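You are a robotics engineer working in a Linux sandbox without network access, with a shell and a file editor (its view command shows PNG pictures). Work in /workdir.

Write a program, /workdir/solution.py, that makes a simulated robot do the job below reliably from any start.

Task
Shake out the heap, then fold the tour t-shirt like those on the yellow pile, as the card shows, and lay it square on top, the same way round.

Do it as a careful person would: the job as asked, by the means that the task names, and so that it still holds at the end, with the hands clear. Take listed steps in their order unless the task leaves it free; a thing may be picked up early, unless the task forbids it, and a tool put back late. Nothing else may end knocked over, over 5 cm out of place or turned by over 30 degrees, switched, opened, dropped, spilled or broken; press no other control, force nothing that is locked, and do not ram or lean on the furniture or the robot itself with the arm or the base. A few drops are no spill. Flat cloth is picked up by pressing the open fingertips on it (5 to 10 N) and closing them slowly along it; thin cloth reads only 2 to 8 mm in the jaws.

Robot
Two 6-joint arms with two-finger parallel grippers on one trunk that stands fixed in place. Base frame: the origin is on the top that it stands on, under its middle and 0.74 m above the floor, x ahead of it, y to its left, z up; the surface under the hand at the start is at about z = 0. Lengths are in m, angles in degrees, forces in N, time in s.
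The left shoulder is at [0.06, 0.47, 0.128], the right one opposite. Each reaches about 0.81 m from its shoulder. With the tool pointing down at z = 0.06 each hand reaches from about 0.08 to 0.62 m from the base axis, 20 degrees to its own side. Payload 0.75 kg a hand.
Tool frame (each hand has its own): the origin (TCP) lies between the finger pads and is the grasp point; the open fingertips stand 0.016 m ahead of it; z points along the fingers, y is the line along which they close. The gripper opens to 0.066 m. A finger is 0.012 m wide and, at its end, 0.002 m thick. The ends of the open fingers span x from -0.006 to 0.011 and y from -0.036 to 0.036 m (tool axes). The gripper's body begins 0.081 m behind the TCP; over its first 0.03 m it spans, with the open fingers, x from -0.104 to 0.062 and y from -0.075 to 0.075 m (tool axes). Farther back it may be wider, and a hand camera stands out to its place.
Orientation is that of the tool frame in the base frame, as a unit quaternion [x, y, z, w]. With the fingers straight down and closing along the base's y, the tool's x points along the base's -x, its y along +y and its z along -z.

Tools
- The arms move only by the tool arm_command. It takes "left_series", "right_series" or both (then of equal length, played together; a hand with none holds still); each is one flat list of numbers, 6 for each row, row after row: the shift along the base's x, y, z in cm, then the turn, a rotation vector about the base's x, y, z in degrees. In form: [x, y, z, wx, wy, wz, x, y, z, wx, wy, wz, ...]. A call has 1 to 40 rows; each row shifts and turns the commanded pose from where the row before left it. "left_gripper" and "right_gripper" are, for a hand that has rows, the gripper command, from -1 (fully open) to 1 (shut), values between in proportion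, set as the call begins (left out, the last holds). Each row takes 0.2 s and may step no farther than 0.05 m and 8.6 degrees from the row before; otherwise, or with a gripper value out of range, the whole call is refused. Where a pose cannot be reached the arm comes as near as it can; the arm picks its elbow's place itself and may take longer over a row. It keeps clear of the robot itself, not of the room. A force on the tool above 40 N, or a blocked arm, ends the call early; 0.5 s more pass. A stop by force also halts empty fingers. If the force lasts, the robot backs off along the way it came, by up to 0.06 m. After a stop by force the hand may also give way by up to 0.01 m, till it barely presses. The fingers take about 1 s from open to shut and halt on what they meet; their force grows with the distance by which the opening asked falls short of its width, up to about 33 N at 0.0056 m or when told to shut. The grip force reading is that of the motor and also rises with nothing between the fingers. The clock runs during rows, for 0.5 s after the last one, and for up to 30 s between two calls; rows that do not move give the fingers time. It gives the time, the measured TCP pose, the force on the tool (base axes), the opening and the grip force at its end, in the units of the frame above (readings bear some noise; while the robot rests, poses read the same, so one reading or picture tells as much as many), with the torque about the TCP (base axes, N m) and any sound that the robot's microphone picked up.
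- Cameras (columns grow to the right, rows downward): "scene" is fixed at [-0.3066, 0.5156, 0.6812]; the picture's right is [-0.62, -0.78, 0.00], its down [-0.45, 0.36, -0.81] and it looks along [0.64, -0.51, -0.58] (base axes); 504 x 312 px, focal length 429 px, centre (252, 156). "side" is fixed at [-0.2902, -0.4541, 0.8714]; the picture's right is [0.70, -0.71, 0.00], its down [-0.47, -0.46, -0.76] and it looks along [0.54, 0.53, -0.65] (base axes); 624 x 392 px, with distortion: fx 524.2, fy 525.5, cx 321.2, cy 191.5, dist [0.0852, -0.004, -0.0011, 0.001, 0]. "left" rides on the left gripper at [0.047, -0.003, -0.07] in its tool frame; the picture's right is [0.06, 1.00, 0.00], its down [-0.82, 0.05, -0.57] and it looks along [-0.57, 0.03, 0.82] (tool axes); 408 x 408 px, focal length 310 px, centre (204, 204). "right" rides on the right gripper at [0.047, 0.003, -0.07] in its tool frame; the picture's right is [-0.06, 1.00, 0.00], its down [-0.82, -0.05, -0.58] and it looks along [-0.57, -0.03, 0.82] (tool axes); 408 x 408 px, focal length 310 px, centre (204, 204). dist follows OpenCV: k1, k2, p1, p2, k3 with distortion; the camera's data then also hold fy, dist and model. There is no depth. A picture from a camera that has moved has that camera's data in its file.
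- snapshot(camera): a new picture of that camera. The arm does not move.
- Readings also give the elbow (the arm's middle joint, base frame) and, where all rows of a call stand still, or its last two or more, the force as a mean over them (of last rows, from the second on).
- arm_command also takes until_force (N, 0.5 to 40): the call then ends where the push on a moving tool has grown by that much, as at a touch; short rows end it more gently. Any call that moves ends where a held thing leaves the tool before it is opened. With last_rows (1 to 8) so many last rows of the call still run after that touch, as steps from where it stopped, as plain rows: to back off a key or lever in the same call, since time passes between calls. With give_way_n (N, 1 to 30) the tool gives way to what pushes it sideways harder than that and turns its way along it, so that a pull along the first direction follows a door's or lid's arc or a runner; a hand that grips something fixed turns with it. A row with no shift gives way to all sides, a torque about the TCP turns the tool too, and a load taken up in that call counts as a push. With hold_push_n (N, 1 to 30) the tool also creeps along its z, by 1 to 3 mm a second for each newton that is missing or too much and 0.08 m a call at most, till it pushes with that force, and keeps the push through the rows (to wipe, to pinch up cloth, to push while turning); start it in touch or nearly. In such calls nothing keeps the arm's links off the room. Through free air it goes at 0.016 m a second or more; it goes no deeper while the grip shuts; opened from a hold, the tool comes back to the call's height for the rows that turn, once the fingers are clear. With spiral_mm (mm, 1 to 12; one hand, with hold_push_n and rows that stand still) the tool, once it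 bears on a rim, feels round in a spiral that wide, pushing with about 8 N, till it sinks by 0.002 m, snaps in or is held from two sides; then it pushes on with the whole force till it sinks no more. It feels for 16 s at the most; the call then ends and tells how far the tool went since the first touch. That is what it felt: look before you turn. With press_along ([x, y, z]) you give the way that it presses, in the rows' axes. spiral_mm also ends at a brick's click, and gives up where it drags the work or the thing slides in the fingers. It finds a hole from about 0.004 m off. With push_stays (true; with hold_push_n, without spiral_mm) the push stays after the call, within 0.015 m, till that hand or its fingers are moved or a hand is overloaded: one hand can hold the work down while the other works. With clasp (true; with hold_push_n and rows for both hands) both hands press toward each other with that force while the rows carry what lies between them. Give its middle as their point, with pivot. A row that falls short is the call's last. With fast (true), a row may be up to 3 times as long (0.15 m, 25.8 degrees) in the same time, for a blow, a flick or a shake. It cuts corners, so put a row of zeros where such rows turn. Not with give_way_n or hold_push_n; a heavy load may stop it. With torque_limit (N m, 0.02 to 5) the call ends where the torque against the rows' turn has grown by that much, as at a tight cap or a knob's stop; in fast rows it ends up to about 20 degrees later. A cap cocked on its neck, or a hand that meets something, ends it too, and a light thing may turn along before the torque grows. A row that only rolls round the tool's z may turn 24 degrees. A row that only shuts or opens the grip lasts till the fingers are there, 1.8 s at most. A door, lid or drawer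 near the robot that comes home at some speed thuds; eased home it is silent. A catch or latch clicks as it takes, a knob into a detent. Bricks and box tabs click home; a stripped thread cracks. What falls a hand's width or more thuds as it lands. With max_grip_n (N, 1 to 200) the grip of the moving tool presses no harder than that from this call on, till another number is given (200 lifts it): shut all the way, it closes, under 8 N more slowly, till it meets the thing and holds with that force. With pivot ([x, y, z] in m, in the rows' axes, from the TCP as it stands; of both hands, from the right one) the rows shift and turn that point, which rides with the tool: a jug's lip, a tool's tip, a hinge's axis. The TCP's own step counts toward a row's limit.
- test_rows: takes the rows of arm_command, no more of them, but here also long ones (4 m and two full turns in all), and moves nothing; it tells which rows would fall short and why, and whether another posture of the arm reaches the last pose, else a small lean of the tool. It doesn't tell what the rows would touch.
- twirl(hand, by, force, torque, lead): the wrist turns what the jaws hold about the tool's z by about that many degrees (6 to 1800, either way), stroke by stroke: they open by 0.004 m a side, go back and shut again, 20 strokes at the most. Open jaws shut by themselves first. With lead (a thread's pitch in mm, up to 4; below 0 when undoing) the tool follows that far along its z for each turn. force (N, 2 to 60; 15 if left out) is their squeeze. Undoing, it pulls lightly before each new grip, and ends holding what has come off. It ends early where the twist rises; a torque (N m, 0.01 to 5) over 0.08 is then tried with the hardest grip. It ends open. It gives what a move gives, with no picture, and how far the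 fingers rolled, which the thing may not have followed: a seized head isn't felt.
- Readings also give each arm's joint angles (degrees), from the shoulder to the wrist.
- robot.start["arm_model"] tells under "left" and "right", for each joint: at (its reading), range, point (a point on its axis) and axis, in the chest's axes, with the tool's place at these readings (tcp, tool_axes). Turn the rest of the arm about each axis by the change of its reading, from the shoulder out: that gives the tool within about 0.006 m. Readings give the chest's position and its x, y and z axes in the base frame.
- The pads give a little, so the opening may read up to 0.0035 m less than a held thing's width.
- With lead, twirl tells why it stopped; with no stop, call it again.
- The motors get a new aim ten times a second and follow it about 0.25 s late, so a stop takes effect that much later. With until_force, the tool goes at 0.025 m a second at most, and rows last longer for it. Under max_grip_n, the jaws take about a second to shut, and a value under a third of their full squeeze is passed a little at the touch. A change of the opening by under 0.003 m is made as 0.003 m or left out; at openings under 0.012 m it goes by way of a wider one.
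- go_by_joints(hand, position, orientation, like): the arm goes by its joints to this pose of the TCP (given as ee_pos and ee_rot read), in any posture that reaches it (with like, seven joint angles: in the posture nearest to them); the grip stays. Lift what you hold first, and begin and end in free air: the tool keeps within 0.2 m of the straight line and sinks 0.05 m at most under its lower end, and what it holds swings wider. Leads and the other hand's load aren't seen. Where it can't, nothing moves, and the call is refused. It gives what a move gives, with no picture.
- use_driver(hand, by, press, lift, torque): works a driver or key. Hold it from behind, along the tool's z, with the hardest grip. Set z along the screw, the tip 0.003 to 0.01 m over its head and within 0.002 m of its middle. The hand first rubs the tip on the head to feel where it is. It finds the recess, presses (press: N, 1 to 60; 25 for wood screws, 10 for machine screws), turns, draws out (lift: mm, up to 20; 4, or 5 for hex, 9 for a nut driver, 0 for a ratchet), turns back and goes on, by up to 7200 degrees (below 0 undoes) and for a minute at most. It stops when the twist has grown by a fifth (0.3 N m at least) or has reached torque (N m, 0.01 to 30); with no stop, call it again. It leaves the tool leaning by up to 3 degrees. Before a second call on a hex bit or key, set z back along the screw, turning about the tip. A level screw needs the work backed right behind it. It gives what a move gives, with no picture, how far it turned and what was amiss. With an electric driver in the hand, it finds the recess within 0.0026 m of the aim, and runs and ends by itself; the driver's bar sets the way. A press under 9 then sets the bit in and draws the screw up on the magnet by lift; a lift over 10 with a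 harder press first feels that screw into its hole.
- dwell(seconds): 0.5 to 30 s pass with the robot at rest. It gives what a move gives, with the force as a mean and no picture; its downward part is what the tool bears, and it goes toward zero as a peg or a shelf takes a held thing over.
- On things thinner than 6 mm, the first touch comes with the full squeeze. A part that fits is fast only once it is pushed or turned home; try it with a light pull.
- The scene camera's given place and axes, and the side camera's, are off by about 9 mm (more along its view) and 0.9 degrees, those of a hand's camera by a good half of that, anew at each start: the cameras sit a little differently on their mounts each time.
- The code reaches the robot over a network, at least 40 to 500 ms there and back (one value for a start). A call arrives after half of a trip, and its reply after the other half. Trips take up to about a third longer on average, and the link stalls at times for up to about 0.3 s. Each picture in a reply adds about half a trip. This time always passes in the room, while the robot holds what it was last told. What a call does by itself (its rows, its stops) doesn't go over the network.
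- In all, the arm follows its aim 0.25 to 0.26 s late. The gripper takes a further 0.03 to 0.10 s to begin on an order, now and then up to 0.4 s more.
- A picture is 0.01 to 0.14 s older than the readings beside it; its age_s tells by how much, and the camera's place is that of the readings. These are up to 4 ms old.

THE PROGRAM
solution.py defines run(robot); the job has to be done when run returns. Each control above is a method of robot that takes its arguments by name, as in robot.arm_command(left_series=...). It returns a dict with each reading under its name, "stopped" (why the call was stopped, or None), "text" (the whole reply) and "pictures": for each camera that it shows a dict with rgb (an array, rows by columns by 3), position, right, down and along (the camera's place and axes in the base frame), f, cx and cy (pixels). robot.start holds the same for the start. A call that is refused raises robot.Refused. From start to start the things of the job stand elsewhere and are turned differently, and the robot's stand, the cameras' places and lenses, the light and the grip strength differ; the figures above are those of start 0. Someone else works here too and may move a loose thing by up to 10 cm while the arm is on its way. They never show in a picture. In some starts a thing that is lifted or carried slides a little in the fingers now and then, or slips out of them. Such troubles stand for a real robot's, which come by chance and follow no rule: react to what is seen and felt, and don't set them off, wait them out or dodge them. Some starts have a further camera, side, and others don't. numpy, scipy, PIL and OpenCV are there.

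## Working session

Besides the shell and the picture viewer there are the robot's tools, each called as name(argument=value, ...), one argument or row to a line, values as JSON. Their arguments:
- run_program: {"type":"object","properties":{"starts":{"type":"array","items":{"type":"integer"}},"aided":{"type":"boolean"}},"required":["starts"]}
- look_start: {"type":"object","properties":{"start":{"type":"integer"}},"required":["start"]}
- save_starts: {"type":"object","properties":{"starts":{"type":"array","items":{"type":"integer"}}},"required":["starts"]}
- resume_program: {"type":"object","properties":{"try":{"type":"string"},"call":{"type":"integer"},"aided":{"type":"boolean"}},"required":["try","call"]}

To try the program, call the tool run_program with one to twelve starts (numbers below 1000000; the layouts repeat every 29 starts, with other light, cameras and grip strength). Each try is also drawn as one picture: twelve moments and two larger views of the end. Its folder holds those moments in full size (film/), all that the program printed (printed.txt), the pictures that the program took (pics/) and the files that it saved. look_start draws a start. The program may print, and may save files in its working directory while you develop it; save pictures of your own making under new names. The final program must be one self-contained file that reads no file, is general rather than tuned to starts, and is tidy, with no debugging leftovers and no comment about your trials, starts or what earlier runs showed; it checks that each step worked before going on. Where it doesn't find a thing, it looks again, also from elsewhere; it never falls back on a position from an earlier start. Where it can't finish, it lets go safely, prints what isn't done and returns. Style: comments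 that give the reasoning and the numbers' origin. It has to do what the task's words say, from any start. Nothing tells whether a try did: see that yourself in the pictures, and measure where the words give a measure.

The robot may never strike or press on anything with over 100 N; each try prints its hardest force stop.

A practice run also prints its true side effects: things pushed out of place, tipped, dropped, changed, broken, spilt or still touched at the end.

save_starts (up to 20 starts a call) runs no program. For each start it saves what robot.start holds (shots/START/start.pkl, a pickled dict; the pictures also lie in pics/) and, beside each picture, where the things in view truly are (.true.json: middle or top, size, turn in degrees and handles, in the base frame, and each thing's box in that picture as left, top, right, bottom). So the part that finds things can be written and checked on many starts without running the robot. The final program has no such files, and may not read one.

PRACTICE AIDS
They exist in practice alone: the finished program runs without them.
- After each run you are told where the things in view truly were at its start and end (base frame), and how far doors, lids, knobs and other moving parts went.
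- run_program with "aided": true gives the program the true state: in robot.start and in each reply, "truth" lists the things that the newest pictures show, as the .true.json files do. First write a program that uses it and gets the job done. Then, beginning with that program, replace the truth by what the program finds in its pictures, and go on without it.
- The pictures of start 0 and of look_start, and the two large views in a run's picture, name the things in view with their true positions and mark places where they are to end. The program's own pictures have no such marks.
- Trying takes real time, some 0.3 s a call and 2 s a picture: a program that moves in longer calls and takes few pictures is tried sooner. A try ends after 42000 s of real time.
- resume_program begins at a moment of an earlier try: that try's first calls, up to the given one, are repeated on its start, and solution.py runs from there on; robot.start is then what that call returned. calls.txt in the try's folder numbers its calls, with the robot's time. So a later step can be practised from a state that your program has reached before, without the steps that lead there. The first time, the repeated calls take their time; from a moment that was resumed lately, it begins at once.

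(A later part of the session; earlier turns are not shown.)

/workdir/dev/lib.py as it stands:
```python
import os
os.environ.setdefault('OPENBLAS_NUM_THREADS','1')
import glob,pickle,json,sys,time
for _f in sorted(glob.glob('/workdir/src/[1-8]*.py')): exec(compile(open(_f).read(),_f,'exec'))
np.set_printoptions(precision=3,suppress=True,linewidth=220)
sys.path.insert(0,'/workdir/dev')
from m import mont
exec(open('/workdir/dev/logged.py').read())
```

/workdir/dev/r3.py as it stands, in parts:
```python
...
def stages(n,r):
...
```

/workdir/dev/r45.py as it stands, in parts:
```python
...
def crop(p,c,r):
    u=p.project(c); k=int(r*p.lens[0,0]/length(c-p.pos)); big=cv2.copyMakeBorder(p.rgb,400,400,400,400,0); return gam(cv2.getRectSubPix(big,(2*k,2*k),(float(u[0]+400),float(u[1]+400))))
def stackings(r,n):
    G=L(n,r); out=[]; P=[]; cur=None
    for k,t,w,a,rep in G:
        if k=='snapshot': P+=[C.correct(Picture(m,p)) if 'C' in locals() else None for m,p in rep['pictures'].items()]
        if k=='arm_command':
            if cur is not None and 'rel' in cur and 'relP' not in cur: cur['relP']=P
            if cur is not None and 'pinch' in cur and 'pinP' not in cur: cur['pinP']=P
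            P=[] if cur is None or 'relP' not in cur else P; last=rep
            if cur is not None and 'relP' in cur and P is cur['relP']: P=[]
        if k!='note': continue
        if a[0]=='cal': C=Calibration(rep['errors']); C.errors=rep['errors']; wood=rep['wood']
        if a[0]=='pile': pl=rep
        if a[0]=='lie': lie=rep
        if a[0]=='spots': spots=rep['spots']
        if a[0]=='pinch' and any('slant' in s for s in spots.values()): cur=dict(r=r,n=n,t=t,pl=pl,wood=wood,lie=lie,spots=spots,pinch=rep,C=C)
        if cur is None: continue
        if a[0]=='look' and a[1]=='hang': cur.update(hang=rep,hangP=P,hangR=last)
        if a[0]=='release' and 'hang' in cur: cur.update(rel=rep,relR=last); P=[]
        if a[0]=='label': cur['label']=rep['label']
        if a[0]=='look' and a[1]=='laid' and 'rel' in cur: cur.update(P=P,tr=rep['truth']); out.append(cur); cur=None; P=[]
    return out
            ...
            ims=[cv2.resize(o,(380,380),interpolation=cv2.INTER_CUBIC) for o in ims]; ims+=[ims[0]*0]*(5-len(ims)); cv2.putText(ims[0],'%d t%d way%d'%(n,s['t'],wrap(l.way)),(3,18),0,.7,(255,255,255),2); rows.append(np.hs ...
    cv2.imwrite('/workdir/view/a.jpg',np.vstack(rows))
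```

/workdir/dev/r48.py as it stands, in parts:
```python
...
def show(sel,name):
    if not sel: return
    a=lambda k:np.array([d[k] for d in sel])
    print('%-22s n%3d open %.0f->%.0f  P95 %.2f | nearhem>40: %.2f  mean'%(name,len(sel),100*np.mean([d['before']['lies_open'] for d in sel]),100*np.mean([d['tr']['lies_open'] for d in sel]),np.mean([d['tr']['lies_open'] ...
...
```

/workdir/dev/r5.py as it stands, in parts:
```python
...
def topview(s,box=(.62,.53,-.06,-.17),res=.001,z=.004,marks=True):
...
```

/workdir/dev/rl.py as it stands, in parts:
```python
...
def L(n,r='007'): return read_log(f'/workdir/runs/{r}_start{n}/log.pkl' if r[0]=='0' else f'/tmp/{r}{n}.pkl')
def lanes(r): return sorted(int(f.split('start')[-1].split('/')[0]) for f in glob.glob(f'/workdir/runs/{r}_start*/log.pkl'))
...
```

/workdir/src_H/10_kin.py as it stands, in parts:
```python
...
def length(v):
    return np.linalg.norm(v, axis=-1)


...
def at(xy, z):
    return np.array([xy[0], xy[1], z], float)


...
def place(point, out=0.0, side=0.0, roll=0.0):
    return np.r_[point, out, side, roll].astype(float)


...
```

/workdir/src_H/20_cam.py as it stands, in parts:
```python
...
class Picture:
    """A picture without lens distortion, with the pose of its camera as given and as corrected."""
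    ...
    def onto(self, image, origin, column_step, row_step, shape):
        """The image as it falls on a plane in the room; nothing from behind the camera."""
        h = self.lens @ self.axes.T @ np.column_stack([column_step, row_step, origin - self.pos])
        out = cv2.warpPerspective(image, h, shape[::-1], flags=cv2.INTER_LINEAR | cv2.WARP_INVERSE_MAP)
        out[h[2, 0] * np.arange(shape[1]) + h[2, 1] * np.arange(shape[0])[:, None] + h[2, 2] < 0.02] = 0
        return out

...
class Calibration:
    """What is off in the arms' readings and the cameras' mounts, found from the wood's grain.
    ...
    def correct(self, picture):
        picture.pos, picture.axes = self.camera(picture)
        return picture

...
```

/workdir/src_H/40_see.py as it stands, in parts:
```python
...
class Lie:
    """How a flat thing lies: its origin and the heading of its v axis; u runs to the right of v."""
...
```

```bash
cd /workdir/dev; python3 rl.py 025
```

```text
== 117 wall 267 min sim 565: cal(1555,0.34) L[ 0.17] m0.18 27:P[l9.2] 201 42:P[l3.4] 427 58:P[l3.9] 511 70:P[r2.0] ENDS L[keep 0.66] B75/-193 L[ 0.66] 94:P[l2.3] 461 109:P[l2.3] 504 121:P[r2.3] ENDS L[keep 0.51] A166/-43 141:P[l2.3] T0 L[ 0.67] m0.48 side 165:P[l2.3 r1.4] T2 L[ 0.66] m0.36 side 193:P[l2.3 r0.0] L[ 0.66] m0.41 side 207:P[l2.3 r1.6] T0 L[ 0.84] m0.55 sleeve 230:P[l2.3] 503 243:P[r3.6] ENDS L[keep 0.59] A166/-45 263:P[l2.9] T2 L[ 0.66] m0.41 sleeve 290:P[l2.3] 515 303:P[r2.0] ENDS L[keep 0.65] A206/-59 327:P[l5.3] T0 L[ 0.86] m0.77 side 350:P[l2.3 r2.9] T2 L[ 0.77] m0.60 side 374:P[l2.3 r2.2] T2 L[ 0.78] m0.60 sleeve 396:P[l2.3] 514 410:P[r2.5] ENDS L[keep 0.62] A206/-81 430:P[l2.3] T1 L[ 0.80] m0.77^ side 454:P[l2.3 r1.8] T1 L[ 0.78] m0.64^ side 477:P[l2.3 r2.3] T0 L[ 0.85] m0.81^r2.7 sleeve 499:P[l2.5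] 530 512:P[r2.3] ENDS L[keep 0.61] A204/-53 532:P[l1.7] T0 L[ 0.76] m0.48 side 555:P[l1.8 r2.3] T2 END wall
== 121 wall 268 min sim 573: cal(1585,0.31) L[ 0.17] m0.17 29:P[l7.4] 240 44:P[l1.9] 500 57:P[r2.8] ENDS L[keep 0.60] A214/-73 77:P[l2.2] T0 L[ 0.80] m0.57^ side 102:P[l2.8 r2.2] T2 L[ 0.92] m0.92r1.2 side 127:P[l2.5 r2.5] T1 L[ 0.97] m1.20r0.6 m1.20r0.6 151:P[l2.2 r2.2] L[side- 0.75] m0.79 m0.79 167:P[l2.2 r2.2] L[side1 0.53] O477[188, 199, 217] 183:P[l3.4 r3.4] c[-14, -8] L[hem 0.28] O243[202, 212, 217] pile1 212:P[l6.8 r7.7] off[6, -10] th30 out[2, 10, 17, -5] fl[5, 0] L[laid 0.26] top45 BRUSH[56, 93] off[6, -9] th31 out[2, 9, 16, 5] fl[0, 0] L[laid 0.27] top44 DONE pile0 back 256:P[l8.7] 185 279:P[l8.1] 327 294:P[l0.9] T(the cloth has slipped out) pile1 L[ 0.29] m0.33 tip 317:P[l2.5] 486 332:P[l2.5] 497 345:P[r2.5] ENDS L[keep 0.68] A204/-55 369:P[l4.7] T2 L[ 0.89] m0.84^ side 394:P[l2.2 r3.4] T2 L[ 0.97] m1.13^r0.4 side 423:P[l2.8 r2.2] T2 L[ 0.98] m1.08r0.5 m1.08r0.5 STOP(stopped in row 1 (left hand): the force ) 448:P[l2.2 r2.2] L[side- 0.75] m0.79 m0.79 466:P[l2.5 r2.5] L[side1 0.50] O476[177, 194, 210] 482:P[l3.7 r3.7] c[17, -9] L[hem 0.28] O249[203, 206, 204] pile1 517:P[l7.7 r7.1] off[-12, -5] th45 out[6, 1, -5, -6] fl[0, 0] L[laid 0.24] top52 DONE pile0 back 547:P[l8.1] 179 565:P[l6.5] END wall
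== 123 wall 265 min sim 610: cal(1671,0.34) L[ 0.17] m0.18 27:P[l6.2] 232 42:P[l3.9] 501 54:P[r2.3] ENDS L[keep 0.61] A209/-51 73:P[l2.7] T2 L[ 0.87] m0.83 side 100:P[l2.3 r2.0] T0 L[ 0.88] m0.93r2.7 side 122:P[l2.3 r2.3] T2 L[ 0.91] m0.98r1.2 side 149:P[l2.3 r2.7] T2 L[ 0.94] m0.96r0.9 m0.96r0.9 172:P[l2.3 r2.0] L[side- 0.74] m0.78 m0.78 186:P[l2.3 r3.5] L[side1 0.51] O461[181, 207, 220] 206:P[l3.5 r2.3] c[-2, -1] L[hem 0.28] O245[211, 213, 215] pile1 236:P[l7.8 r6.6] off[-14, -2] th36 out[18, 7, 1, -4] fl[6, 5] L[laid 0.26] top53 BRUSH[50, 81] off[-13, 2] th36 out[18, 8, 2, 1] fl[6, 0] L[laid 0.27] top47 BRUSH[-87, 80] off[-13, 3] th35 out[19, 7, 2, 2] fl[0, 0] L[laid 0.27] top46 DONE pile0 back 286:P[l5.5] 344 302:P[l2.7] 486 321:P[l3.5] 490 332:P[r2.7] ENDS L[keep 0.66] B223/-225 L[ 0.66] 355:P[l2.0] 537 367:P[r2.0] ENDS L[keep 0.60] A184/-54 385:P[l3.1] T2 L[ 0.72] m0.40 sleeve 407:P[l2.7] 506 419:P[r2.3] ENDS L[keep 0.61] B174/-97 L[ 0.61] 442:P[l2.7] 501 454:P[r2.0] ENDS T(the cloth has slipped out) pile1 L[ 0.68] m0.70^ sleeve 476:P[l2.7] 455 495:P[l3.1] 490 508:P[r2.3] ENDS L[keep 0.67] A199/-53 526:P[l2.7] T2 L[ 0.83] m0.58^ side 553:P[l2.7 r2.7] T1 L[ 0.95] m1.32^r0.6 side 576:P[l2.3 r2.3] T2 L[ 0.87] m0.80 side 598:P[l2.7 r3.1] T1 END wall
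== 124 wall 267 min sim 589: cal(1575,0.34) L[ 0.17] m0.19 24:P[l8.8] 227 40:P[l1.9] 527 52:P[r2.2] ENDS L[keep 0.60] B49/-174 L[ 0.60] 74:P[l2.1] 541 86:P[r1.8] ENDS L[keep 0.55] A158/-57 105:P[l1.9] T1 L[ 0.85] m0.87 side 128:P[l2.4 r1.4] T1 L[ 0.85] m0.65r2.3 side 150:P[l2.4 r2.6] T0 L[ 0.90] m1.05r1.7 side 173:P[l2.6 r1.8] T1 L[ 0.88] m0.97 sleeve 195:P[l2.9] 467 207:P[r1.4] ENDS L[keep 0.69] B138/-67 L[ 0.69] 230:P[l2.4] 457 244:P[l2.6] 513 257:P[r1.8] ENDS L[keep 0.63] A212/-69 275:P[l2.6] T1 L[ 0.78] m0.62^ side 298:P[l2.6 r2.4] T1 L[ 0.83] m0.78r2.6 side 321:P[l2.2 r2.1] T2 L[ 0.80] m0.71 side 343:P[l2.1 r1.6] T2 L[ 0.74] m0.62 sleeve 365:P[l2.6] 496 378:P[r2.4] ENDS L[keep 0.61] A196/-69 397:P[l2.2] T2 L[ 0.76] m0.63^ side 419:P[l2.4 r3.0] T0 L[ 0.78] m0.49^ sleeve 440:P[l2.6] 473 454:P[r1.9] ENDS L[keep 0.51] B25/-86 L[ 0.51] 476:P[l2.2] 479 488:P[r1.0] ENDS L[keep 0.55] B39/-132 L[ 0.56] 510:P[l2.2] 495 522:P[r2.4] ENDS L[keep 0.62] B215/-209 L[ 0.62] 547:P[l2.9] 495 559:P[r3.0] ENDS L[keep 0.59] A178/-65 578:P[l3.0] T2 END wall
== 126 wall 267 min sim 610: cal(1542,0.30) L[ 0.17] m0.20 31:P[l7.7] 249 46:P[l2.2] 507 60:P[r2.4] ENDS L[keep 0.54] A184/-67 81:P[l2.6] T2 L[ 0.77] m0.55 side 111:P[l2.6 r2.4] T2 L[ 0.76] m0.43 side 136:P[l2.6 r1.9] T1 L[ 0.78] m0.47 sleeve 161:P[l2.9] 464 177:P[l3.1] 441 194:P[l2.9] 432 207:P[r2.6] ENDS L[keep 0.50] B105/-41 L[ 0.50] 233:P[l2.6] 504 246:P[r1.9] ENDS L[keep 0.63] B67/-170 L[ 0.63] 272:P[l2.2] 504 284:P[r3.1] ENDS L[keep 0.60] A148/-75 305:P[l2.2] T2 L[ 0.84] m0.81^ side 330:P[l2.6 r2.9] T1 L[ 0.92] m1.00r1.3 side 354:P[l2.4 r1.7] T2 L[ 0.74] m0.73 side 379:P[l2.4 r1.9] T1 L[ 0.79] m0.79 sleeve 405:P[l2.6] 528 419:P[r1.9] ENDS L[keep 0.69] A212/-58 439:P[l2.2] T2 L[ 0.80] m0.63 side 465:P[l1.4 r1.9] T2 L[ 0.79] m0.53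 side 489:P[l2.4 r1.9] T2 L[ 0.77] m0.67 sleeve 515:P[l2.6] 506 529:P[r2.2] ENDS L[keep 0.64] B212/-211 L[ 0.64] 555:P[l1.9] 462 572:P[l3.6] 458 587:P[l2.6] 518 600:P[r2.6] ENDS END wall
== 127 wall 265 min sim 584: cal(1269,0.32) L[ 0.17] m0.20 33:P[l8.6] 257 54:P[l5.4] 499 67:P[r2.2] ENDS L[keep 0.65] A204/-47 89:P[l3.2] T1 L[ 0.95] m1.36^r0.6 side 116:P[l2.9 r2.2] T2 L[ 0.96] m1.36r0.5 m1.36r0.5 142:P[l2.2 r2.5] L[side- 0.73] m0.80 m0.80 160:P[l2.9 r2.2] L[side1 0.50] O473[190, 194, 200] 178:P[l3.6 r2.5] c[10, -3] L[hem 0.27] O245[204, 205, 199] pile1 215:P[l6.8 r7.6] off[-8, -16] th34 out[5, 14, 9, -3] fl[9, 0] L[laid 0.26] top52 BRUSH[65, 78] off[-7, -11] th34 out[5, 11, 11, -3] fl[6, 0] L[laid 0.27] top54 BRUSH[-69, 64] off[-8, -9] th33 out[5, 10, 11, -2] fl[0, 0] L[laid 0.27] top46 DONE pile0 back 278:P[l7.6] 281 296:P[l3.6] 440 312:P[l2.5] 489 326:P[r0.0] T(a pinch came up empty) pile1 L[ 0.38] m0.30 tip 342:P[l3.2] 483 359:P[l2.9] 485 380:P[l6.8] 472 394:P[r2.9] ENDS L[keep 0.42] B51/-43 L[ 0.42] 426:P[l6.8] 461 446:P[l5.0] 472 466:P[l2.2] 451 480:P[r1.8] ENDS L[keep 0.61] B134/-69 L[ 0.61] 508:P[l1.8] 466 529:P[l4.7] 449 549:P[l3.6] 446 563:P[r2.9] ENDS L[keep 0.49] B45/-51 L[ 0.49] 584:P[l65.9] END wall
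== 129 wall 267 min sim 571: cal(1466,0.32) L[ 0.17] m0.18 32:P[l9.2] 242 48:P[l2.6] 519 62:P[r2.2] ENDS L[keep 0.37] B53/-25 L[ 0.38] 87:P[l2.2] 500 100:P[r1.9] ENDS L[keep 0.60] B140/-77 L[ 0.61] 127:P[l3.0] 488 141:P[r2.2] ENDS L[keep 0.55] B47/-128 L[ 0.55] 167:P[l2.2] 483 181:P[r3.0] ENDS L[keep 0.52] B116/-25 L[ 0.53] 208:P[l2.2] 514 222:P[r2.2] ENDS L[keep 0.49] B7/-63 L[ 0.49] 248:P[l3.0] 478 263:P[r2.6] ENDS L[keep 0.66] B259/-218 L[ 0.66] 294:P[l2.2] 516 308:P[r2.2] ENDS L[keep 0.68] A213/-53 329:P[l3.3] T0 L[ 0.86] m0.87^ side 355:P[l2.6 r2.2] T0 L[ 0.96] m1.13r0.6 m1.14r0.6 380:P[l2.2 r2.6] L[side- 0.74] m0.78 m0.78 397:P[l2.2 r1.9] L[side1 0.52] O475[181, 195, 217] 416:P[l3.3 r3.7] c[-1, -3] L[hem 0.29] O246[204, 208, 214] pile1 446:P[l6.7 r7.4] off[-1, -18] th35 out[7, 12, 4, -8] fl[17, 9] L[laid 0.26] top55 BRUSH[42, 71] off[0, -13] th34 out[7, 12, 4, -3] fl[0, 0] L[laid 0.26] top44 DONE pile0 back 492:P[l8.5] 363 510:P[l3.0] 495 523:P[r3.0] ENDS L[keep 0.56] B57/-122 L[ 0.56] 552:P[l4.1] 463 571:P[l4.1] END wall
== 130 wall 267 min sim 621: cal(1449,0.43) L[ 0.17] m0.20 35:P[l10.0] 219 58:P[l2.9] 501 72:P[r3.0] ENDS L[keep 0.61] B43/-118 L[ 0.61] 100:P[l2.4] 514 114:P[r2.2] ENDS L[keep 0.58] A148/-33 140:P[l2.5] T2 L[ 0.79] m0.66 side 166:P[l2.5 r2.2] T2 L[ 0.81] m1.01 side 191:P[l2.4 r1.9] T1 L[ 0.91] m1.10r1.7 side 217:P[l2.9 r1.9] T2 L[ 0.89] m1.06 sleeve 244:P[l2.2] 504 258:P[r2.9] ENDS L[keep 0.60] B250/-165 L[ 0.60] 287:P[l2.5] 458 309:P[l2.9] 488 323:P[r2.4] ENDS L[keep 0.55] B65/-120 L[ 0.55] 351:P[l2.2] 513 369:P[r4.3] ENDS L[keep 0.55] A158/-73 392:P[l3.3] T2 L[ 0.87] m0.61^ side 422:P[l3.9 r2.5] T2 L[ 0.93] m0.98^r1.0 side 448:P[l0.0 r2.4] L[ 0.93] m1.08^r0.8 side 463:P[l2.7 r2.5] T2 L[ 0.78] m0.65 side 489:P[l3.6 r2.1] T0 L[ 0.82] m0.74 side 515:P[l2.5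 r1.9] T1 L[ 0.87] m0.78r2.0 side 541:P[l4.0 r2.9] T0 L[ 0.88] m0.88 sleeve 568:P[l1.9] 513 587:P[r4.0] ENDS L[keep 0.61] A170/-55 610:P[l3.6] T1 END wall
== 133 wall 267 min sim 595: cal(1497,0.32) L[ 0.17] m0.18 23:P[l10.3] 231 38:P[l1.4] 465 57:P[l4.6] 473 71:P[l3.0] 462 84:P[r3.4] ENDS L[keep 0.54] B67/-27 L[ 0.54] 106:P[l2.6] 518 118:P[r2.4] ENDS L[keep 0.58] B65/-148 L[ 0.58] 141:P[l1.7] 505 154:P[r2.8] ENDS L[keep 0.69] B250/-232 L[ 0.69] 175:P[l3.4] 505 188:P[r2.8] ENDS L[keep 0.58] A192/-60 206:P[l2.8] T2 L[ 0.83] m0.60 side 228:P[l2.8 r2.4] T1 L[ 0.89] m0.85r1.7 side 250:P[l2.9 r3.7] T2 L[ 0.88] m0.89r2.5 sleeve 272:P[l2.3] 485 289:P[r4.8] ENDS L[keep 0.69] A172/-63 307:P[l1.9] T0 L[ 0.77] m0.46^ side 329:P[l2.3 r1.9] T0 L[ 0.78] m0.50^ side 352:P[l2.6 r2.3] T2 L[ 0.88] m0.79r1.8 side 374:P[l2.6 r2.4] T2 L[ 0.87] m0.83r2.0 side 396:P[l2.8 r2.3] T2 L[ 0.88] m0.91r1.8 sleeve 418:P[l2.2] 490 430:P[r2.5] ENDS L[keep 0.63] B228/-191 L[ 0.63] 453:P[l2.0] 438 467:P[l3.4] 425 481:P[l2.5] 479 493:P[r1.9] ENDS L[keep 0.60] B107/-27 L[ 0.60] 515:P[l3.0] 455 530:P[l2.3] 474 544:P[l2.3] 489 556:P[r2.2] ENDS L[keep 0.52] B79/-71 L[ 0.52] 579:P[l2.5] 495 591:P[r2.2] ENDS END wall
== 134 wall 268 min sim 631: cal(1339,0.34) L[ 0.17] m0.18 24:P[l7.3] 254 43:P[l3.4] 491 56:P[r2.1] ENDS L[keep 0.60] A198/-59 74:P[l2.4] T2 L[ 0.81] m0.92 side 96:P[l2.9 r2.0] T1 L[ 0.82] m0.94 side 118:P[l3.0 r1.8] T1 L[ 0.80] m0.77 sleeve 141:P[l2.3] 514 153:P[r2.0] ENDS L[keep 0.66] A156/-57 172:P[l2.7] T2 L[ 0.79] m0.68 side 194:P[l3.0 r2.2] T0 L[ 0.80] m0.55 side 217:P[l2.7 r2.0] T2 L[ 0.78] m0.55 side 240:P[l2.7 r2.5] T2 L[ 0.71] m0.78 side 262:P[l2.5 r2.5] T0 L[ 0.93] m1.07^r1.2 side 284:P[l3.0 r2.4] T1 L[ 0.92] m1.12r1.2 m1.12r1.2 307:P[l2.3 r2.3] L[side- 0.71] m0.65 m0.65 321:P[l2.9 r1.9] L[side1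 0.49] O475[177, 191, 214] 341:P[l3.1 r2.4] c[-13, -1] L[hem 0.27] O254[198, 205, 196] pile1 370:P[l9.0 r9.0] off[-9, 1] th32 out[7, 1, -1, -5] fl[20, 13] L[laid 0.25] top52 BRUSH[57, 77] off[-8, 3] th31 out[7, 3, 0, 3] fl[6, 0] L[laid 0.25] top48 BRUSH[-28, 83] off[-8, 4] th33 out[7, 1, -3, 7] fl[0, 0] L[laid 0.26] top36 DONE pile0 back 417:P[l8.9] 193 434:P[l2.7] 352 450:P[l3.1] 499 462:P[r2.5] ENDS L[keep 0.57] A215/-53 484:P[l2.6] T0 L[ 0.86] m0.71^ side 507:P[l2.5 r2.2] T2 L[ 0.92] m1.23r1.3 side 529:P[l2.3 r1.1] T1 L[ 0.94] m1.21r1.1 side 556:P[l3.4 r1.6] T2 L[ 0.96] m1.22r0.5 m1.22r0.5 STOP(stopped in row 17 (left hand): the force) 576:P[l33.9 r33.7] L[ 0.97] m1.18r0.5 588:P[l2.5 r2.2] L[side- 0.73] m0.80 m0.80 602:P[l2.7 r2.5] L[side1 0.52] O474[186, 200, 211] 618:P[l3.4 r2.9] c[-19, 1] END wall
== 136 wall 266 min sim 609: cal(1737,0.36) L[ 0.17] m0.20 24:P[l9.5] 261 39:P[l2.7] 503 52:P[r2.1] ENDS L[keep 0.66] A200/-51 75:P[l2.7] T1 L[ 0.81] m0.84^ side 97:P[l2.9 r2.7] T1 L[ 0.80] m0.93 side 120:P[l2.3 r1.7] T2 L[ 0.81] m0.67 side 143:P[l2.9 r1.9] T0 L[ 0.79] m0.65 sleeve 165:P[l2.7] 485 178:P[r2.5] ENDS L[keep 0.67] B271/-243 L[ 0.67] 200:P[l2.1] 484 212:P[r2.3] ENDS L[keep 0.71] B237/-275 L[ 0.71] 234:P[l2.7] 493 246:P[r2.3] ENDS L[keep 0.62] B247/-213 L[ 0.62] 268:P[l2.3] 499 280:P[r2.5] ENDS L[keep 0.63] A188/-53 297:P[l2.5] T2 L[ 0.85] m0.79^r2.1 side 319:P[l2.3 r2.3] T2 L[ 0.76] m0.62 side 340:P[l2.3 r1.9] T2 L[ 0.78] m0.66 side 362:P[l2.3 r1.9] T2 L[ 0.80] m0.65 sleeve 384:P[l2.5] 502 396:P[r2.1] ENDS L[keep 0.67] A184/-47 414:P[l2.7] T2 L[ 0.83] m0.65 side 436:P[l2.3 r1.3] T2 L[ 0.79] m0.60 side 457:P[l2.5 r2.3] T2 L[ 0.81] m0.48 sleeve 478:P[l2.5] 495 491:P[r2.7] ENDS L[keep 0.66] A206/-57 509:P[l2.7] T1 L[ 0.85] m0.73^ side 530:P[l2.9 r2.1] T0 L[ 0.82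] m0.75^ side 552:P[l2.7 r3.6] T0 L[ 0.85] m0.75^ sleeve 578:P[l2.3] 530 591:P[r2.5] ENDS L[keep 0.62] A215/-71 609:P[l2.5] T2 END wall
== 137 wall 266 min sim 573: cal(1452,0.22) L[ 0.17] m0.24 26:P[l7.2] 250 42:P[l3.6] 515 54:P[r2.4] ENDS L[keep 0.61] A206/-57 73:P[l2.4] T2 L[ 0.75] m0.58 side 96:P[l2.0 r2.4] T0 L[ 0.85] m0.73^r2.5 side 118:P[l2.4 r2.4] T2 L[ 0.77] m0.80 side 141:P[l2.0 r2.4] T1 L[ 0.80] m0.83 side 164:P[l2.0 r2.0] T2 L[ 0.80] m0.77 side 188:P[l2.4 r2.8] T2 L[ 0.81] m0.74^ side 211:P[l2.4 r2.4] T1 L[ 0.92] m1.12r1.1 m1.12r1.1 235:P[l2.8 r2.4] L[side- 0.71] m0.78 m0.78 250:P[l2.4 r2.4] L[side1 0.50] O467[176, 198, 222] 264:P[l2.0 r1.6] c[0, 8] L[hem 0.29] O259[202, 214, 212] pile1 290:P[l8.8 r8.0] off[2, 20] th34 out[1, -5, 4, 3] fl[0, 0] L[laid 0.26] top50 DONE pile0 back 316:P[l8.4] 255 337:P[l4.0] 420 351:P[l2.4] 525 364:P[r2.8] ENDS L[keep 0.46] B33/-63 L[ 0.46] 388:P[l2.8] 447 407:P[l2.0] 487 420:P[r2.0] ENDS L[keep 0.47] B29/-41 L[ 0.47] 444:P[l2.0] 518 456:P[r2.4] ENDS L[keep 0.42] B22/-29 L[ 0.42] 479:P[l2.4] 525 491:P[r2.0] ENDS L[keep 0.61] B61/-174 L[ 0.61] 514:P[l2.0] 480 527:P[r1.6] ENDS L[keep 0.63] B244/-185 L[ 0.63] 549:P[l2.0] 516 562:P[r2.8] ENDS END wall
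```

```bash
cd /workdir/dev; cat > r62.py <<'E'
from r45 import *
cols=[]
for n in lanes('025'):
    G=L(n,'025'); P=[]; seq=[]
    for k,t,w,a,rep in G:
        if k=='note' and a[0]=='cal': C=Calibration(rep['errors']); C.errors=rep['errors']
        if k=='note' and a[0]=='pile': pl=rep
        if k=='snapshot' and 'pl' in dir() and a['camera'] in('right','scene','side'): P.append((a['camera'],rep['pictures'][a['camera']]))
        if k=='note' and a[0]=='look' and a[1]=='laid':
            R=[C.correct(Picture(m,p)) for m,p in P if m=='right'][-3]; S=[C.correct(Picture(m,p)) for m,p in P if m=='side'][-1]; seq.append((R,S,rep['truth']))
        if k=='note' and a[0]=='say' and a[1]=='DONE':
            l=Lie(pl['origin'],pl['way']); H=pl['size'][2]
            top=lambda p:p.onto(p.rgb,at(l.place((-.14,.15)),H+.035),at(.001*l.axes[:,0],0),at(-.001*l.axes[:,1],0),(300,280))[...,::-1].copy()
            a_,b_=top(seq[0][0]),top(seq[-1][0]); c_=cv2.resize(crop(seq[-1][1],at(l.origin,.05),.17),(280,280)); cv2.putText(a_,'%d'%n,(3,16),0,.6,(255,255,255),2); cols.append(np.vstack([a_,b_,c_])); seq=[]
            t=rep and 0
    del pl
cv2.imwrite('/workdir/view/a.jpg',np.hstack(cols))
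E
python3 r62.py; cat r47.py r48.py r49.py
```

```text
# all side lays: type, pinch slants, before / after
from r5 import *
def lays(rounds=('021','022','024')):
  rows=[]
  for r in rounds:
    for n in lanes(r):
      G=L(n,r); prev=None; rel=None; pin={}; sp_prev=None; spots=None; cur=None; pile=None
      for k,t,w,a,rep in G:
        if k!='note': continue
        if a[0]=='pile': pile=rep
        if a[0]=='spots': spots=rep['spots']
        if a[0]=='pinch': pin.update({h:(rep['pose'][h],spots[h],rep['w'][h]) for h in rep['w']})
        if a[0]=='release': rel=rep
        if a[0]=='spread':
            if cur is not None and 'after' not in cur: cur['after']=rep
            sp_prev=rep
        if a[0]=='look' and rep.get('truth') and 'own_corners' in rep['truth']:
            tr=rep['truth']
            if a[1]=='spread' and rel is not None and rel['w']['left']>0 and rel['w']['right']>0 and rel['w']['left']<.01 and len(pin)==2 and prev:
                tip=lambda h,p:(p[:3]+TIP*axes_of(h,p)[:,2])[:2]
                l,q=tip('left',rel['pose']['left']),tip('right',rel['pose']['right']); sp=length(l-q)
                if sp<.42 and l[0]>.42:
                    C=np.array(tr['own_corners'])[:,:2]; i=length(C-l).argmin(); j=length(C-q).argmin()
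                    pl,pr=tip('left',pin['left'][0]),tip('right',pin['right'][0]); line=heading(pl-pr)
                    kind='first' if prev[0]=='keep' else 'same' if (pl[0]>.38 and pr[0]>.33 and abs(wrap(line-80))<30) else 'flip' if (pl[0]<.25 and pr[0]<.25 and pl[1]>pr[1]) else 'other'
                    d=dict(r=r,n=n,t=t,kind=kind,ij=(i,j),before=prev[1],tr=tr,span=sp,pspan=length(pl-pr),sb=sp_prev,pl=pl,pr=pr,l=l,q=q,pile=pile,rel=rel,pin=dict(pin))
                    for h in HANDS:
                        R=axes_of(h,pin[h][0]); d['skew'+h[0]]=wrap(2*(heading(R[:,1])-line-90))/2; d['lean'+h[0]]=np.degrees(np.arcsin(R[:2,2]@toward(line)))
                    rows.append(d); cur=d
            if a[1] in('spread','keep'): prev=(a[1],tr); rel=None if a[1]=='spread' else rel
  return rows
if __name__=='__main__':
    rows=lays(); pickle.dump([{k:v for k,v in d.items() if k!='pile'} for d in rows],open('/tmp/lays2.pkl','wb'))
    last=None
    for d in rows:
        if (d['r'],d['n'])!=last: print('\n%s %d:'%(d['r'],d['n']),end=' '); last=d['r'],d['n']
        print('%s%s[%+.0f %+.0f]%.0f'%({'first':'1','same':'s','flip':'F','other':'o'}[d['kind']],'' if d['ij'] in((2,1),(3,0)) else '!',d['skewr'],d['leanr'],d['tr']['lies_open']*100),end=' ')
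# defects after side lays vs slant
from r5 import *
rows=pickle.load(open('/tmp/lays2.pkl','rb'))
out=[]
for d in rows:
    if d['ij'] not in((2,1),(3,0)) or 'after' not in d: continue
    i,j=d['ij']; C=np.array(d['tr']['own_corners'])[:,:2]; B=np.array(d['before']['own_corners'])[:,:2]
    lie=Lie(*d['after']['lie']); 
    if abs(wrap(lie.way-90))>30: continue
    uv=lambda p:lie.local(p)*1e3
    fh=uv(C[j])-(168,0); nh=uv(C[1-j])-(-168,0); fs=uv(C[i])-(271,365); ns=uv(C[5-i])-(-271,365); nk=uv(np.array(d['tr']['neck'][:2]))-(0,459)
    # true corner relative to the pinch: along outward diag
    sp=d['pin']['right'][1]; 
    tuck0=None
    if 'inner' in sp:
        line=heading(d['pl']-d['pr']); f=Lie(sp['inner'],line); tuck0=f.local(B[j])*1e3
    sl=d['skewr']-d['leanr']
    out.append(dict(d,fh=fh,nh=nh,fs=fs,ns=ns,nk=nk,t0=tuck0,sl=sl))
pickle.dump(out,open('/tmp/lays3.pkl','wb'))
def show(sel,name):
    if not sel: return
    a=lambda k:np.array([d[k] for d in sel])
    print('%-22s n%3d open %.0f->%.0f  P95 %.2f | nearhem>40: %.2f  mean'%(name,len(sel),100*np.mean([d['before']['lies_open'] for d in sel]),100*np.mean([d['tr']['lies_open'] for d in sel]),np.mean([d['tr']['lies_open']>=.945 for d in sel]),np.mean(length(a('nh'))>40)),a('nh').mean(0).round(),'| farhem',a('fh').mean(0).round(),'| nearsl>35 %.2f'%np.mean(length(a('ns'))>35),'farsl>25 %.2f'%np.mean(length(a('fs'))>25),'neck>15 %.2f'%np.mean(a('nk')[:,1]<-15))
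for kind in('first','flip'): show([d for d in out if d['kind']==kind],kind)
S=[d for d in out if d['kind']=='same']
for lo,hi in((-15,9),(-35,-15),(-48,-35),(-56,-48),(-99,-56)):
    show([d for d in S if lo<d['sl']<=hi],'same %d..%d'%(lo,hi))
print('true corner near pinch')
good=lambda d:d['t0'] is not None and length(d['t0']-(17,-17))<14
for kind in('first','flip'): show([d for d in out if d['kind']==kind and good(d)],kind)
for lo,hi in((-15,9),(-35,-15),(-48,-35),(-56,-48),(-99,-56)):
    show([d for d in S if lo<d['sl']<=hi and good(d)],'same %d..%d'%(lo,hi))
print('not')
for kind in('first','flip','same'): show([d for d in out if d['kind']==kind and not good(d)],kind)
from r5 import *
out=pickle.load(open('/tmp/lays3.pkl','rb')); last=None
for d in out:
    if (d['r'],d['n'])!=last: print('\n%s %d:'%(d['r'],d['n']),end=' '); last=d['r'],d['n']
    t=d['t0']*((-1,1) if d['kind']=='flip' else (1,1))-(17,-17) if d['t0'] is not None else (0,0)
    print('%s%s%.0f%s%s%s%s'%({'first':'1','same':'s','flip':'F','other':'o'}[d['kind']],'' if d['kind']=='first' else '(%.0f,%.0f)'%tuple(t),d['tr']['lies_open']*100,'h' if length(d['nh'])>40 else '','n' if length(d['ns'])>35 else '','f' if length(d['fs'])>25 else '','c' if d['nk'][1]<-15 else ''),end=' ')
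```

View /workdir/view/a.jpg

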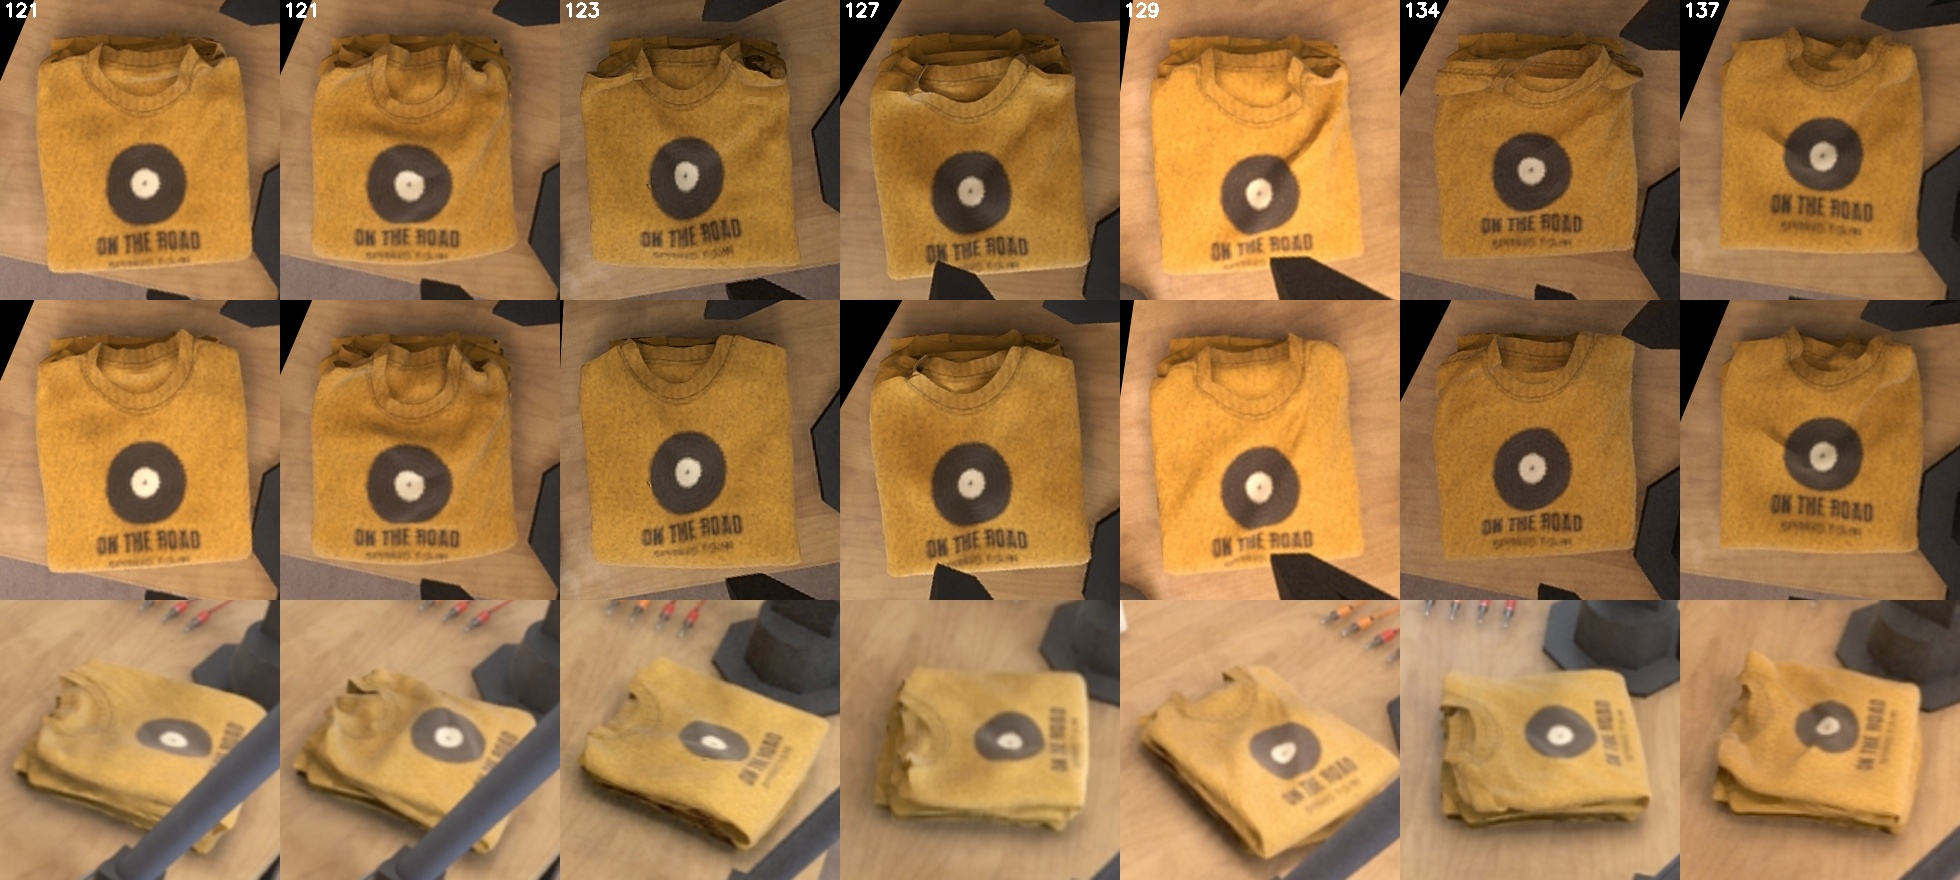

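```bash
cd /workdir/dev
python3 - <<'E'
s=open('r47.py').read()
s=s.replace("rounds=('021','022','024')","rounds=('021','022','024','025')").replace("        if a[0]=='pile': pile=rep\n","        if a[0]=='pile': pile=rep; T=-1; hung=None\n        if a[0]=='tilt': T=rep['k']\n        if a[0]=='hung': hung=rep\n").replace("d=dict(r=r,","d=dict(T=T,hung=hung,r=r,")
s=s[:s.index("    last=None")]
open('r47.py','w').write(s)
s=open('r48.py').read(); s=s[:s.index("for kind in('first','flip'): show")]
s+='''
good=lambda d:d['t0'] is not None and length(d['t0']*((-1,1) if d['kind']=='flip' else (1,1))-(17,-17))<16
for kind in('first','flip','same'):
    for T in(-1,0,1,2): show([d for d in out if d['kind']==kind and d['T']==T],'%s T%d'%(kind,T))
for g in(1,0):
    for T in(-1,0,1,2): show([d for d in out if d['kind']!='first' and good(d)==g and d['T']==T],'true%d T%d'%(g,T))
'''
open('r48.py','w').write(s)
E
python3 r47.py; python3 r48.py; python3 r49.py | grep 025; cat r5.py
```

```text
first T-1              n 45 open 60->84  P95 0.04 | nearhem>40: 0.67  mean [40. 40.] | farhem [-19.  37.] | nearsl>35 0.29 farsl>25 0.40 neck>15 0.27
first T0               n  7 open 62->80  P95 0.00 | nearhem>40: 0.86  mean [45. 64.] | farhem [-32.  34.] | nearsl>35 0.14 farsl>25 0.57 neck>15 0.71
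first T1               n  6 open 63->84  P95 0.17 | nearhem>40: 0.33  mean [29. 25.] | farhem [-22.  26.] | nearsl>35 0.17 farsl>25 0.33 neck>15 0.50
first T2               n 17 open 62->80  P95 0.00 | nearhem>40: 0.53  mean [25. 50.] | farhem [-25.  27.] | nearsl>35 0.65 farsl>25 0.59 neck>15 0.47
flip T-1               n 29 open 89->90  P95 0.17 | nearhem>40: 0.31  mean [19. 19.] | farhem [-13.  13.] | nearsl>35 0.24 farsl>25 0.31 neck>15 0.24
flip T0                n  1 open 86->96  P95 1.00 | nearhem>40: 0.00  mean [24. 13.] | farhem [-3.  1.] | nearsl>35 0.00 farsl>25 0.00 neck>15 0.00
flip T1                n  5 open 83->88  P95 0.00 | nearhem>40: 0.20  mean [19. 15.] | farhem [-10.   4.] | nearsl>35 0.20 farsl>25 0.40 neck>15 0.60
flip T2                n 10 open 87->85  P95 0.20 | nearhem>40: 0.00  mean [4. 8.] | farhem [-5.  2.] | nearsl>35 0.40 farsl>25 0.30 neck>15 0.60
same T-1               n120 open 88->90  P95 0.21 | nearhem>40: 0.63  mean [45. 42.] | farhem [-22.  19.] | nearsl>35 0.11 farsl>25 0.10 neck>15 0.05
same T0                n 14 open 79->84  P95 0.00 | nearhem>40: 0.64  mean [49. 57.] | farhem [-34.  22.] | nearsl>35 0.29 farsl>25 0.36 neck>15 0.43
same T1                n 14 open 83->86  P95 0.14 | nearhem>40: 0.64  mean [57. 43.] | farhem [-14.  22.] | nearsl>35 0.07 farsl>25 0.36 neck>15 0.36
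same T2                n 26 open 83->82  P95 0.08 | nearhem>40: 0.62  mean [54. 57.] | farhem [-18.  23.] | nearsl>35 0.35 farsl>25 0.35 neck>15 0.42
true1 T-1              n 66 open 89->92  P95 0.35 | nearhem>40: 0.32  mean [23. 19.] | farhem [-5.  8.] | nearsl>35 0.18 farsl>25 0.27 neck>15 0.12
true1 T0               n  6 open 79->87  P95 0.17 | nearhem>40: 0.00  mean [ 7. 13.] | farhem [-0.  3.] | nearsl>35 0.50 farsl>25 0.50 neck>15 0.67
true1 T1               n 11 open 84->88  P95 0.09 | nearhem>40: 0.36  mean [40. 22.] | farhem [-6.  5.] | nearsl>35 0.09 farsl>25 0.36 neck>15 0.45
true1 T2               n 29 open 85->84  P95 0.14 | nearhem>40: 0.31  mean [30. 35.] | farhem [-6.  8.] | nearsl>35 0.41 farsl>25 0.41 neck>15 0.52
true0 T-1              n 84 open 88->89  P95 0.08 | nearhem>40: 0.77  mean [53. 53.] | farhem [-32.  26.] | nearsl>35 0.10 farsl>25 0.04 neck>15 0.06
true0 T0               n  9 open 80->83  P95 0.00 | nearhem>40: 1.00  mean [75. 81.] | farhem [-52.  32.] | nearsl>35 0.11 farsl>25 0.22 neck>15 0.22
true0 T1               n  8 open 81->84  P95 0.12 | nearhem>40: 0.75  mean [56. 55.] | farhem [-23.  33.] | nearsl>35 0.12 farsl>25 0.38 neck>15 0.38
true0 T2               n  8 open 81->81  P95 0.00 | nearhem>40: 1.00  mean [86. 76.] | farhem [-53.  55.] | nearsl>35 0.12 farsl>25 0.00 neck>15 0.25
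025 117: 167hfc s(-12,19)66hnc s(-8,30)84h 166hn 186hf s(-8,12)77h s(-9,23)78h 180h s(-12,28)78h s(-13,34)85h 176hf 
025 121: 180hc F(3,-6)92 s(-12,1)97 189h s(-9,8)97 F(10,-8)98 
025 123: 187 s(-2,3)88c s(-1,2)91 s(6,6)94 172hnf 183nfc s(-14,11)95 F(6,6)87nc 
025 124: 185c s(-4,13)85h s(8,24)90h s(2,31)88h 178nfc F(-2,3)83hnfc s(-5,-0)80hnfc s(9,12)74hnfc 176hn s(-13,22)78hn 
025 126: 177hn s(-9,12)76hn s(-11,21)78hnf 184fc F(10,8)92 s(-7,8)74hfc s(3,16)79hfc 180hfc s(-1,36)79h s(-14,33)77hc 
025 127: 195 F(2,-0)96 
025 129: 186c F(3,-0)96 
025 130: 179nfc s(1,1)81c s(11,-2)91h s(13,9)89h 187hn s(7,3)93n F(-1,1)78nfc s(-1,-3)82nfc s(14,10)87hc s(14,16)88h 
025 133: 183h s(-33,26)89h s(-35,18)88h 177hfc s(-54,11)78hfc o(-44,40)88h s(-31,37)87h s(-29,40)88h 
025 134: 181fc s(9,16)82fc s(5,12)80hfc 179nfc s(-7,-0)80nfc s(1,4)78nfc F(-2,3)71nfc s(-4,7)93 F(2,-9)92c 186hnc F(-8,-2)92 s(-9,4)94 s(-5,-0)96 
025 136: 181fc F(-1,10)80fc s(6,12)81hnf s(-4,16)79hfc 185nfc F(1,9)76nfc s(-6,1)78fc s(9,13)80hfc 183hnf s(-13,9)79nfc s(-3,-4)81hn 185h s(-14,31)82h s(-22,32)85h 
025 137: 175nfc s(-4,10)85nfc F(-7,1)77c s(-9,2)80fc s(-4,3)80fc F(-9,5)81c F(-9,-0)92 
# r5.py round "[starts]" : results of side lays (raw top views)
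from r3 import *
def topview(s,box=(.62,.53,-.06,-.17),res=.001,z=.004,marks=True):
    x1,y1,x0,y0=box; sh=(int((x1-x0)/res),int((y1-y0)/res)); G=np.stack(np.meshgrid(x1-res*np.arange(sh[0]),y1-res*np.arange(sh[1]),indexing='ij'),-1); tot=np.zeros(sh,np.float32)+1e-9; im=np.zeros(sh+(3,),np.float32)
    for p in s['P']:
        if p.name not in HANDS: continue
        f=lambda a:p.onto(a,np.array([x1,y1,z]),(0,-res,0),(-res,0,0),sh); ex=yellowness(p.rgb)-s['wood'][p.name]
        w=(f(shrink(ex>-.11,3).astype(np.float32))>.99)+1e-4*(f(np.ones(ex.shape,np.float32))>.99); w=w*np.exp(-12*length(G-p.pos[:2])/p.pos[2])*1e6
        wood=np.median(p.rgb[abs(ex)<.04][:,0]) if (abs(ex)<.04).any() else 150
        im+=w[...,None]*f(p.rgb)*(165/wood); tot+=w
    im=(im/tot[...,None])[...,::-1].clip(0,255).astype(np.uint8).copy(); q=lambda p:(int(round((y1-p[1])/res)),int(round((x1-p[0])/res)))
    if marks and s['tr'] and 'own_corners' in s['tr']:
        for i,c in enumerate(s['tr']['own_corners']+[s['tr']['neck']]): cv2.circle(im,q(c),3,[(0,0,255),(255,0,255),(255,0,0),(255,255,0),(255,255,255)][i],-1)
    if marks:
        for sp in s.get('spots',{}).values(): a,b=tipsof(sp); cv2.line(im,q(a),q(b),(0,160,0),2)
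    return im,q
if __name__=='__main__':
    ims=[]
    for n in eval(sys.argv[2]):
        for s in stages(n,sys.argv[1]):
            if s['stage']=='spread' and 'rep' in s and eval(sys.argv[3],{'o':s['tr']['lies_open'],'t':s['t']}):
                im,q=topview(s,res=.0015); cv2.putText(im,'%d t%.0f %.2f'%(n,s['t'],s['tr']['lies_open']),(3,18),0,.7,(255,255,255),2); ims.append(im)
    print(len(ims)); c=int(sys.argv[4]); mont(ims,'/workdir/view/a.jpg',c,min(450,int(2000/c)))
```

```bash
cd /workdir/dev; cat r3.py | head -40; cat > r63.py <<'E'
# hung picture + result, for chosen lays
from r45 import *
sel=eval(sys.argv[1]); cols=[]
for n,ts in sel:
    G=L(n,'025'); H=[]
    for k,t,w,a,rep in G:
        if k=='note' and a[0]=='cal': C=Calibration(rep['errors']); C.errors=rep['errors']
        if k=='snapshot' and a['camera']=='scene': pic=rep['pictures']['scene']
        if k=='note' and a[0]=='tilt': T=rep['k']
        if k=='note' and a[0]=='hung': H.append((t,T,C.correct(Picture('scene',pic)),rep))
    S=[s for s in stages(n,'025') if s['stage']=='spread' and 'rep' in s]
    for t0 in ts:
        t,T,p,rep=[h for h in H if h[0]>t0][0]; s=[s for s in S if s['t']>t][0]; b=[s for s in S if s['t']<t][-1]
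        im=cv2.resize(crop(p,np.array([.32,.11,.3]),.3),(330,330),interpolation=cv2.INTER_CUBIC); cv2.putText(im,'%d t%d T%d'%(n,t,T),(3,18),0,.7,(255,255,255),2)
        cols.append(np.vstack([cv2.resize(topview(b,res=.002)[0],(330,320)),im,cv2.resize(topview(s,res=.002)[0],(330,320))]))
cv2.imwrite('/workdir/view/a.jpg',np.hstack(cols))
E
python3 r63.py "[(124,[128,150,173]),(133,[228,374]),(121,[127])]"
```

```text
# r3.py round "[starts]" : fold stages with lies and spots
from rl import *
def tipsof(sp):
    if 'xy' in sp: d=toward(sp['closing'])*sp['opening']/2; return sp['xy']-d,sp['xy']+d
    if 'tips' in sp: return sp['tips']
    return sp['inner'],sp['inner']+toward(sp['outward'])*sp['opening']
def stages(n,r):
    G=L(n,r); C=Calibration(['left','right','scene','side']); out=[]; P=[]; sp=None
    for k,t,w,a,rep in G:
        if k=='note' and a[0]=='cal': C.errors=rep['errors']; wood=rep['wood']
        if k=='arm_command': P=[]
        if k=='snapshot': P.append(C.correct(Picture(a['camera'],rep['pictures'][a['camera']])))
        if k=='note' and a[0]=='look': out.append(dict(stage=a[1],t=t,P=list(P),tr=rep.get('truth'),wood=wood))
        if k=='note' and a[0] in('spread','lie') and out: out[-1]['lie']=Lie(*rep['lie']); out[-1]['rep']=rep
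        if k=='note' and a[0]=='spots' and out: out[-1].setdefault('spots',rep['spots']); sp=rep['spots']
        if k=='note' and a[0]=='pinch' and out and 'spots' in out[-1] and out[-1]['spots'] is sp and 'xy' not in list(sp.values())[0]:
            for h in sp:
                p=rep['pose'][h]; R=axes_of(h,p); c=p[:3]+R@[.002,0,TIP]; sp[h]['tips']=[(c+k*R[:,1]*sp[h]['opening']/2)[:2] for k in(-1,1)]
    return out
def draw(n,s,z=.005,k=1):
    T=Top([(p,yellowness(p.rgb)-s['wood'][p.name]) for p in s['P'] if p.name in HANDS],z); im=cv2.resize(T.rgb[...,::-1].clip(0,255).astype(np.uint8),None,fx=k,fy=k,interpolation=cv2.INTER_CUBIC); q=lambda p:tuple(((map_cell(p)+.5)*k-.5).round().astype(int).tolist())
    if 'lie' in s: cv2.line(im,q(s['lie'].place((-.1,0))),q(s['lie'].place((.1,0))),(255,255,255)); cv2.line(im,q(s['lie'].origin),q(s['lie'].place((0,.472 if s['stage']!='hem' else -.23))),(255,255,255))
    for sp in s.get('spots',{}).values(): a,b=tipsof(sp); cv2.line(im,q(a),q(b),(0,200,0),2)
    if s['tr'] and 'own_corners' in s['tr']:
        for i,c in enumerate(s['tr']['own_corners']+[s['tr']['neck']]): cv2.circle(im,q(c),2,[(0,0,255),(255,0,255),(255,0,0),(255,255,0),(255,255,255)][i],-1)
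    im=(im[70*k:400*k,90*k:470*k] if s['stage']!='end' else im[220*k:430*k,350*k:592*k]).copy(); cv2.putText(im,'%d %s t%.0f'%(n,s['stage'],s['t']),(3,14),0,.5,(255,255,255),1); return im
if __name__=='__main__':
    rows=[]
    for n in eval(sys.argv[2]):
        S=stages(n,sys.argv[1]); i=[j for j,s in enumerate(S) if s['stage']!='spread']
        if i: rows.append([draw(n,s,.045 if s['stage']=='end' else .005) for s in S[i[0]-1:][:6]])
    k=max(map(len,rows)); mont([i for r in rows for i in (r+[r[0]*0]*k)[:k]],'/workdir/view/a.jpg',k,min(330,int(2000/k*330/380)))
```

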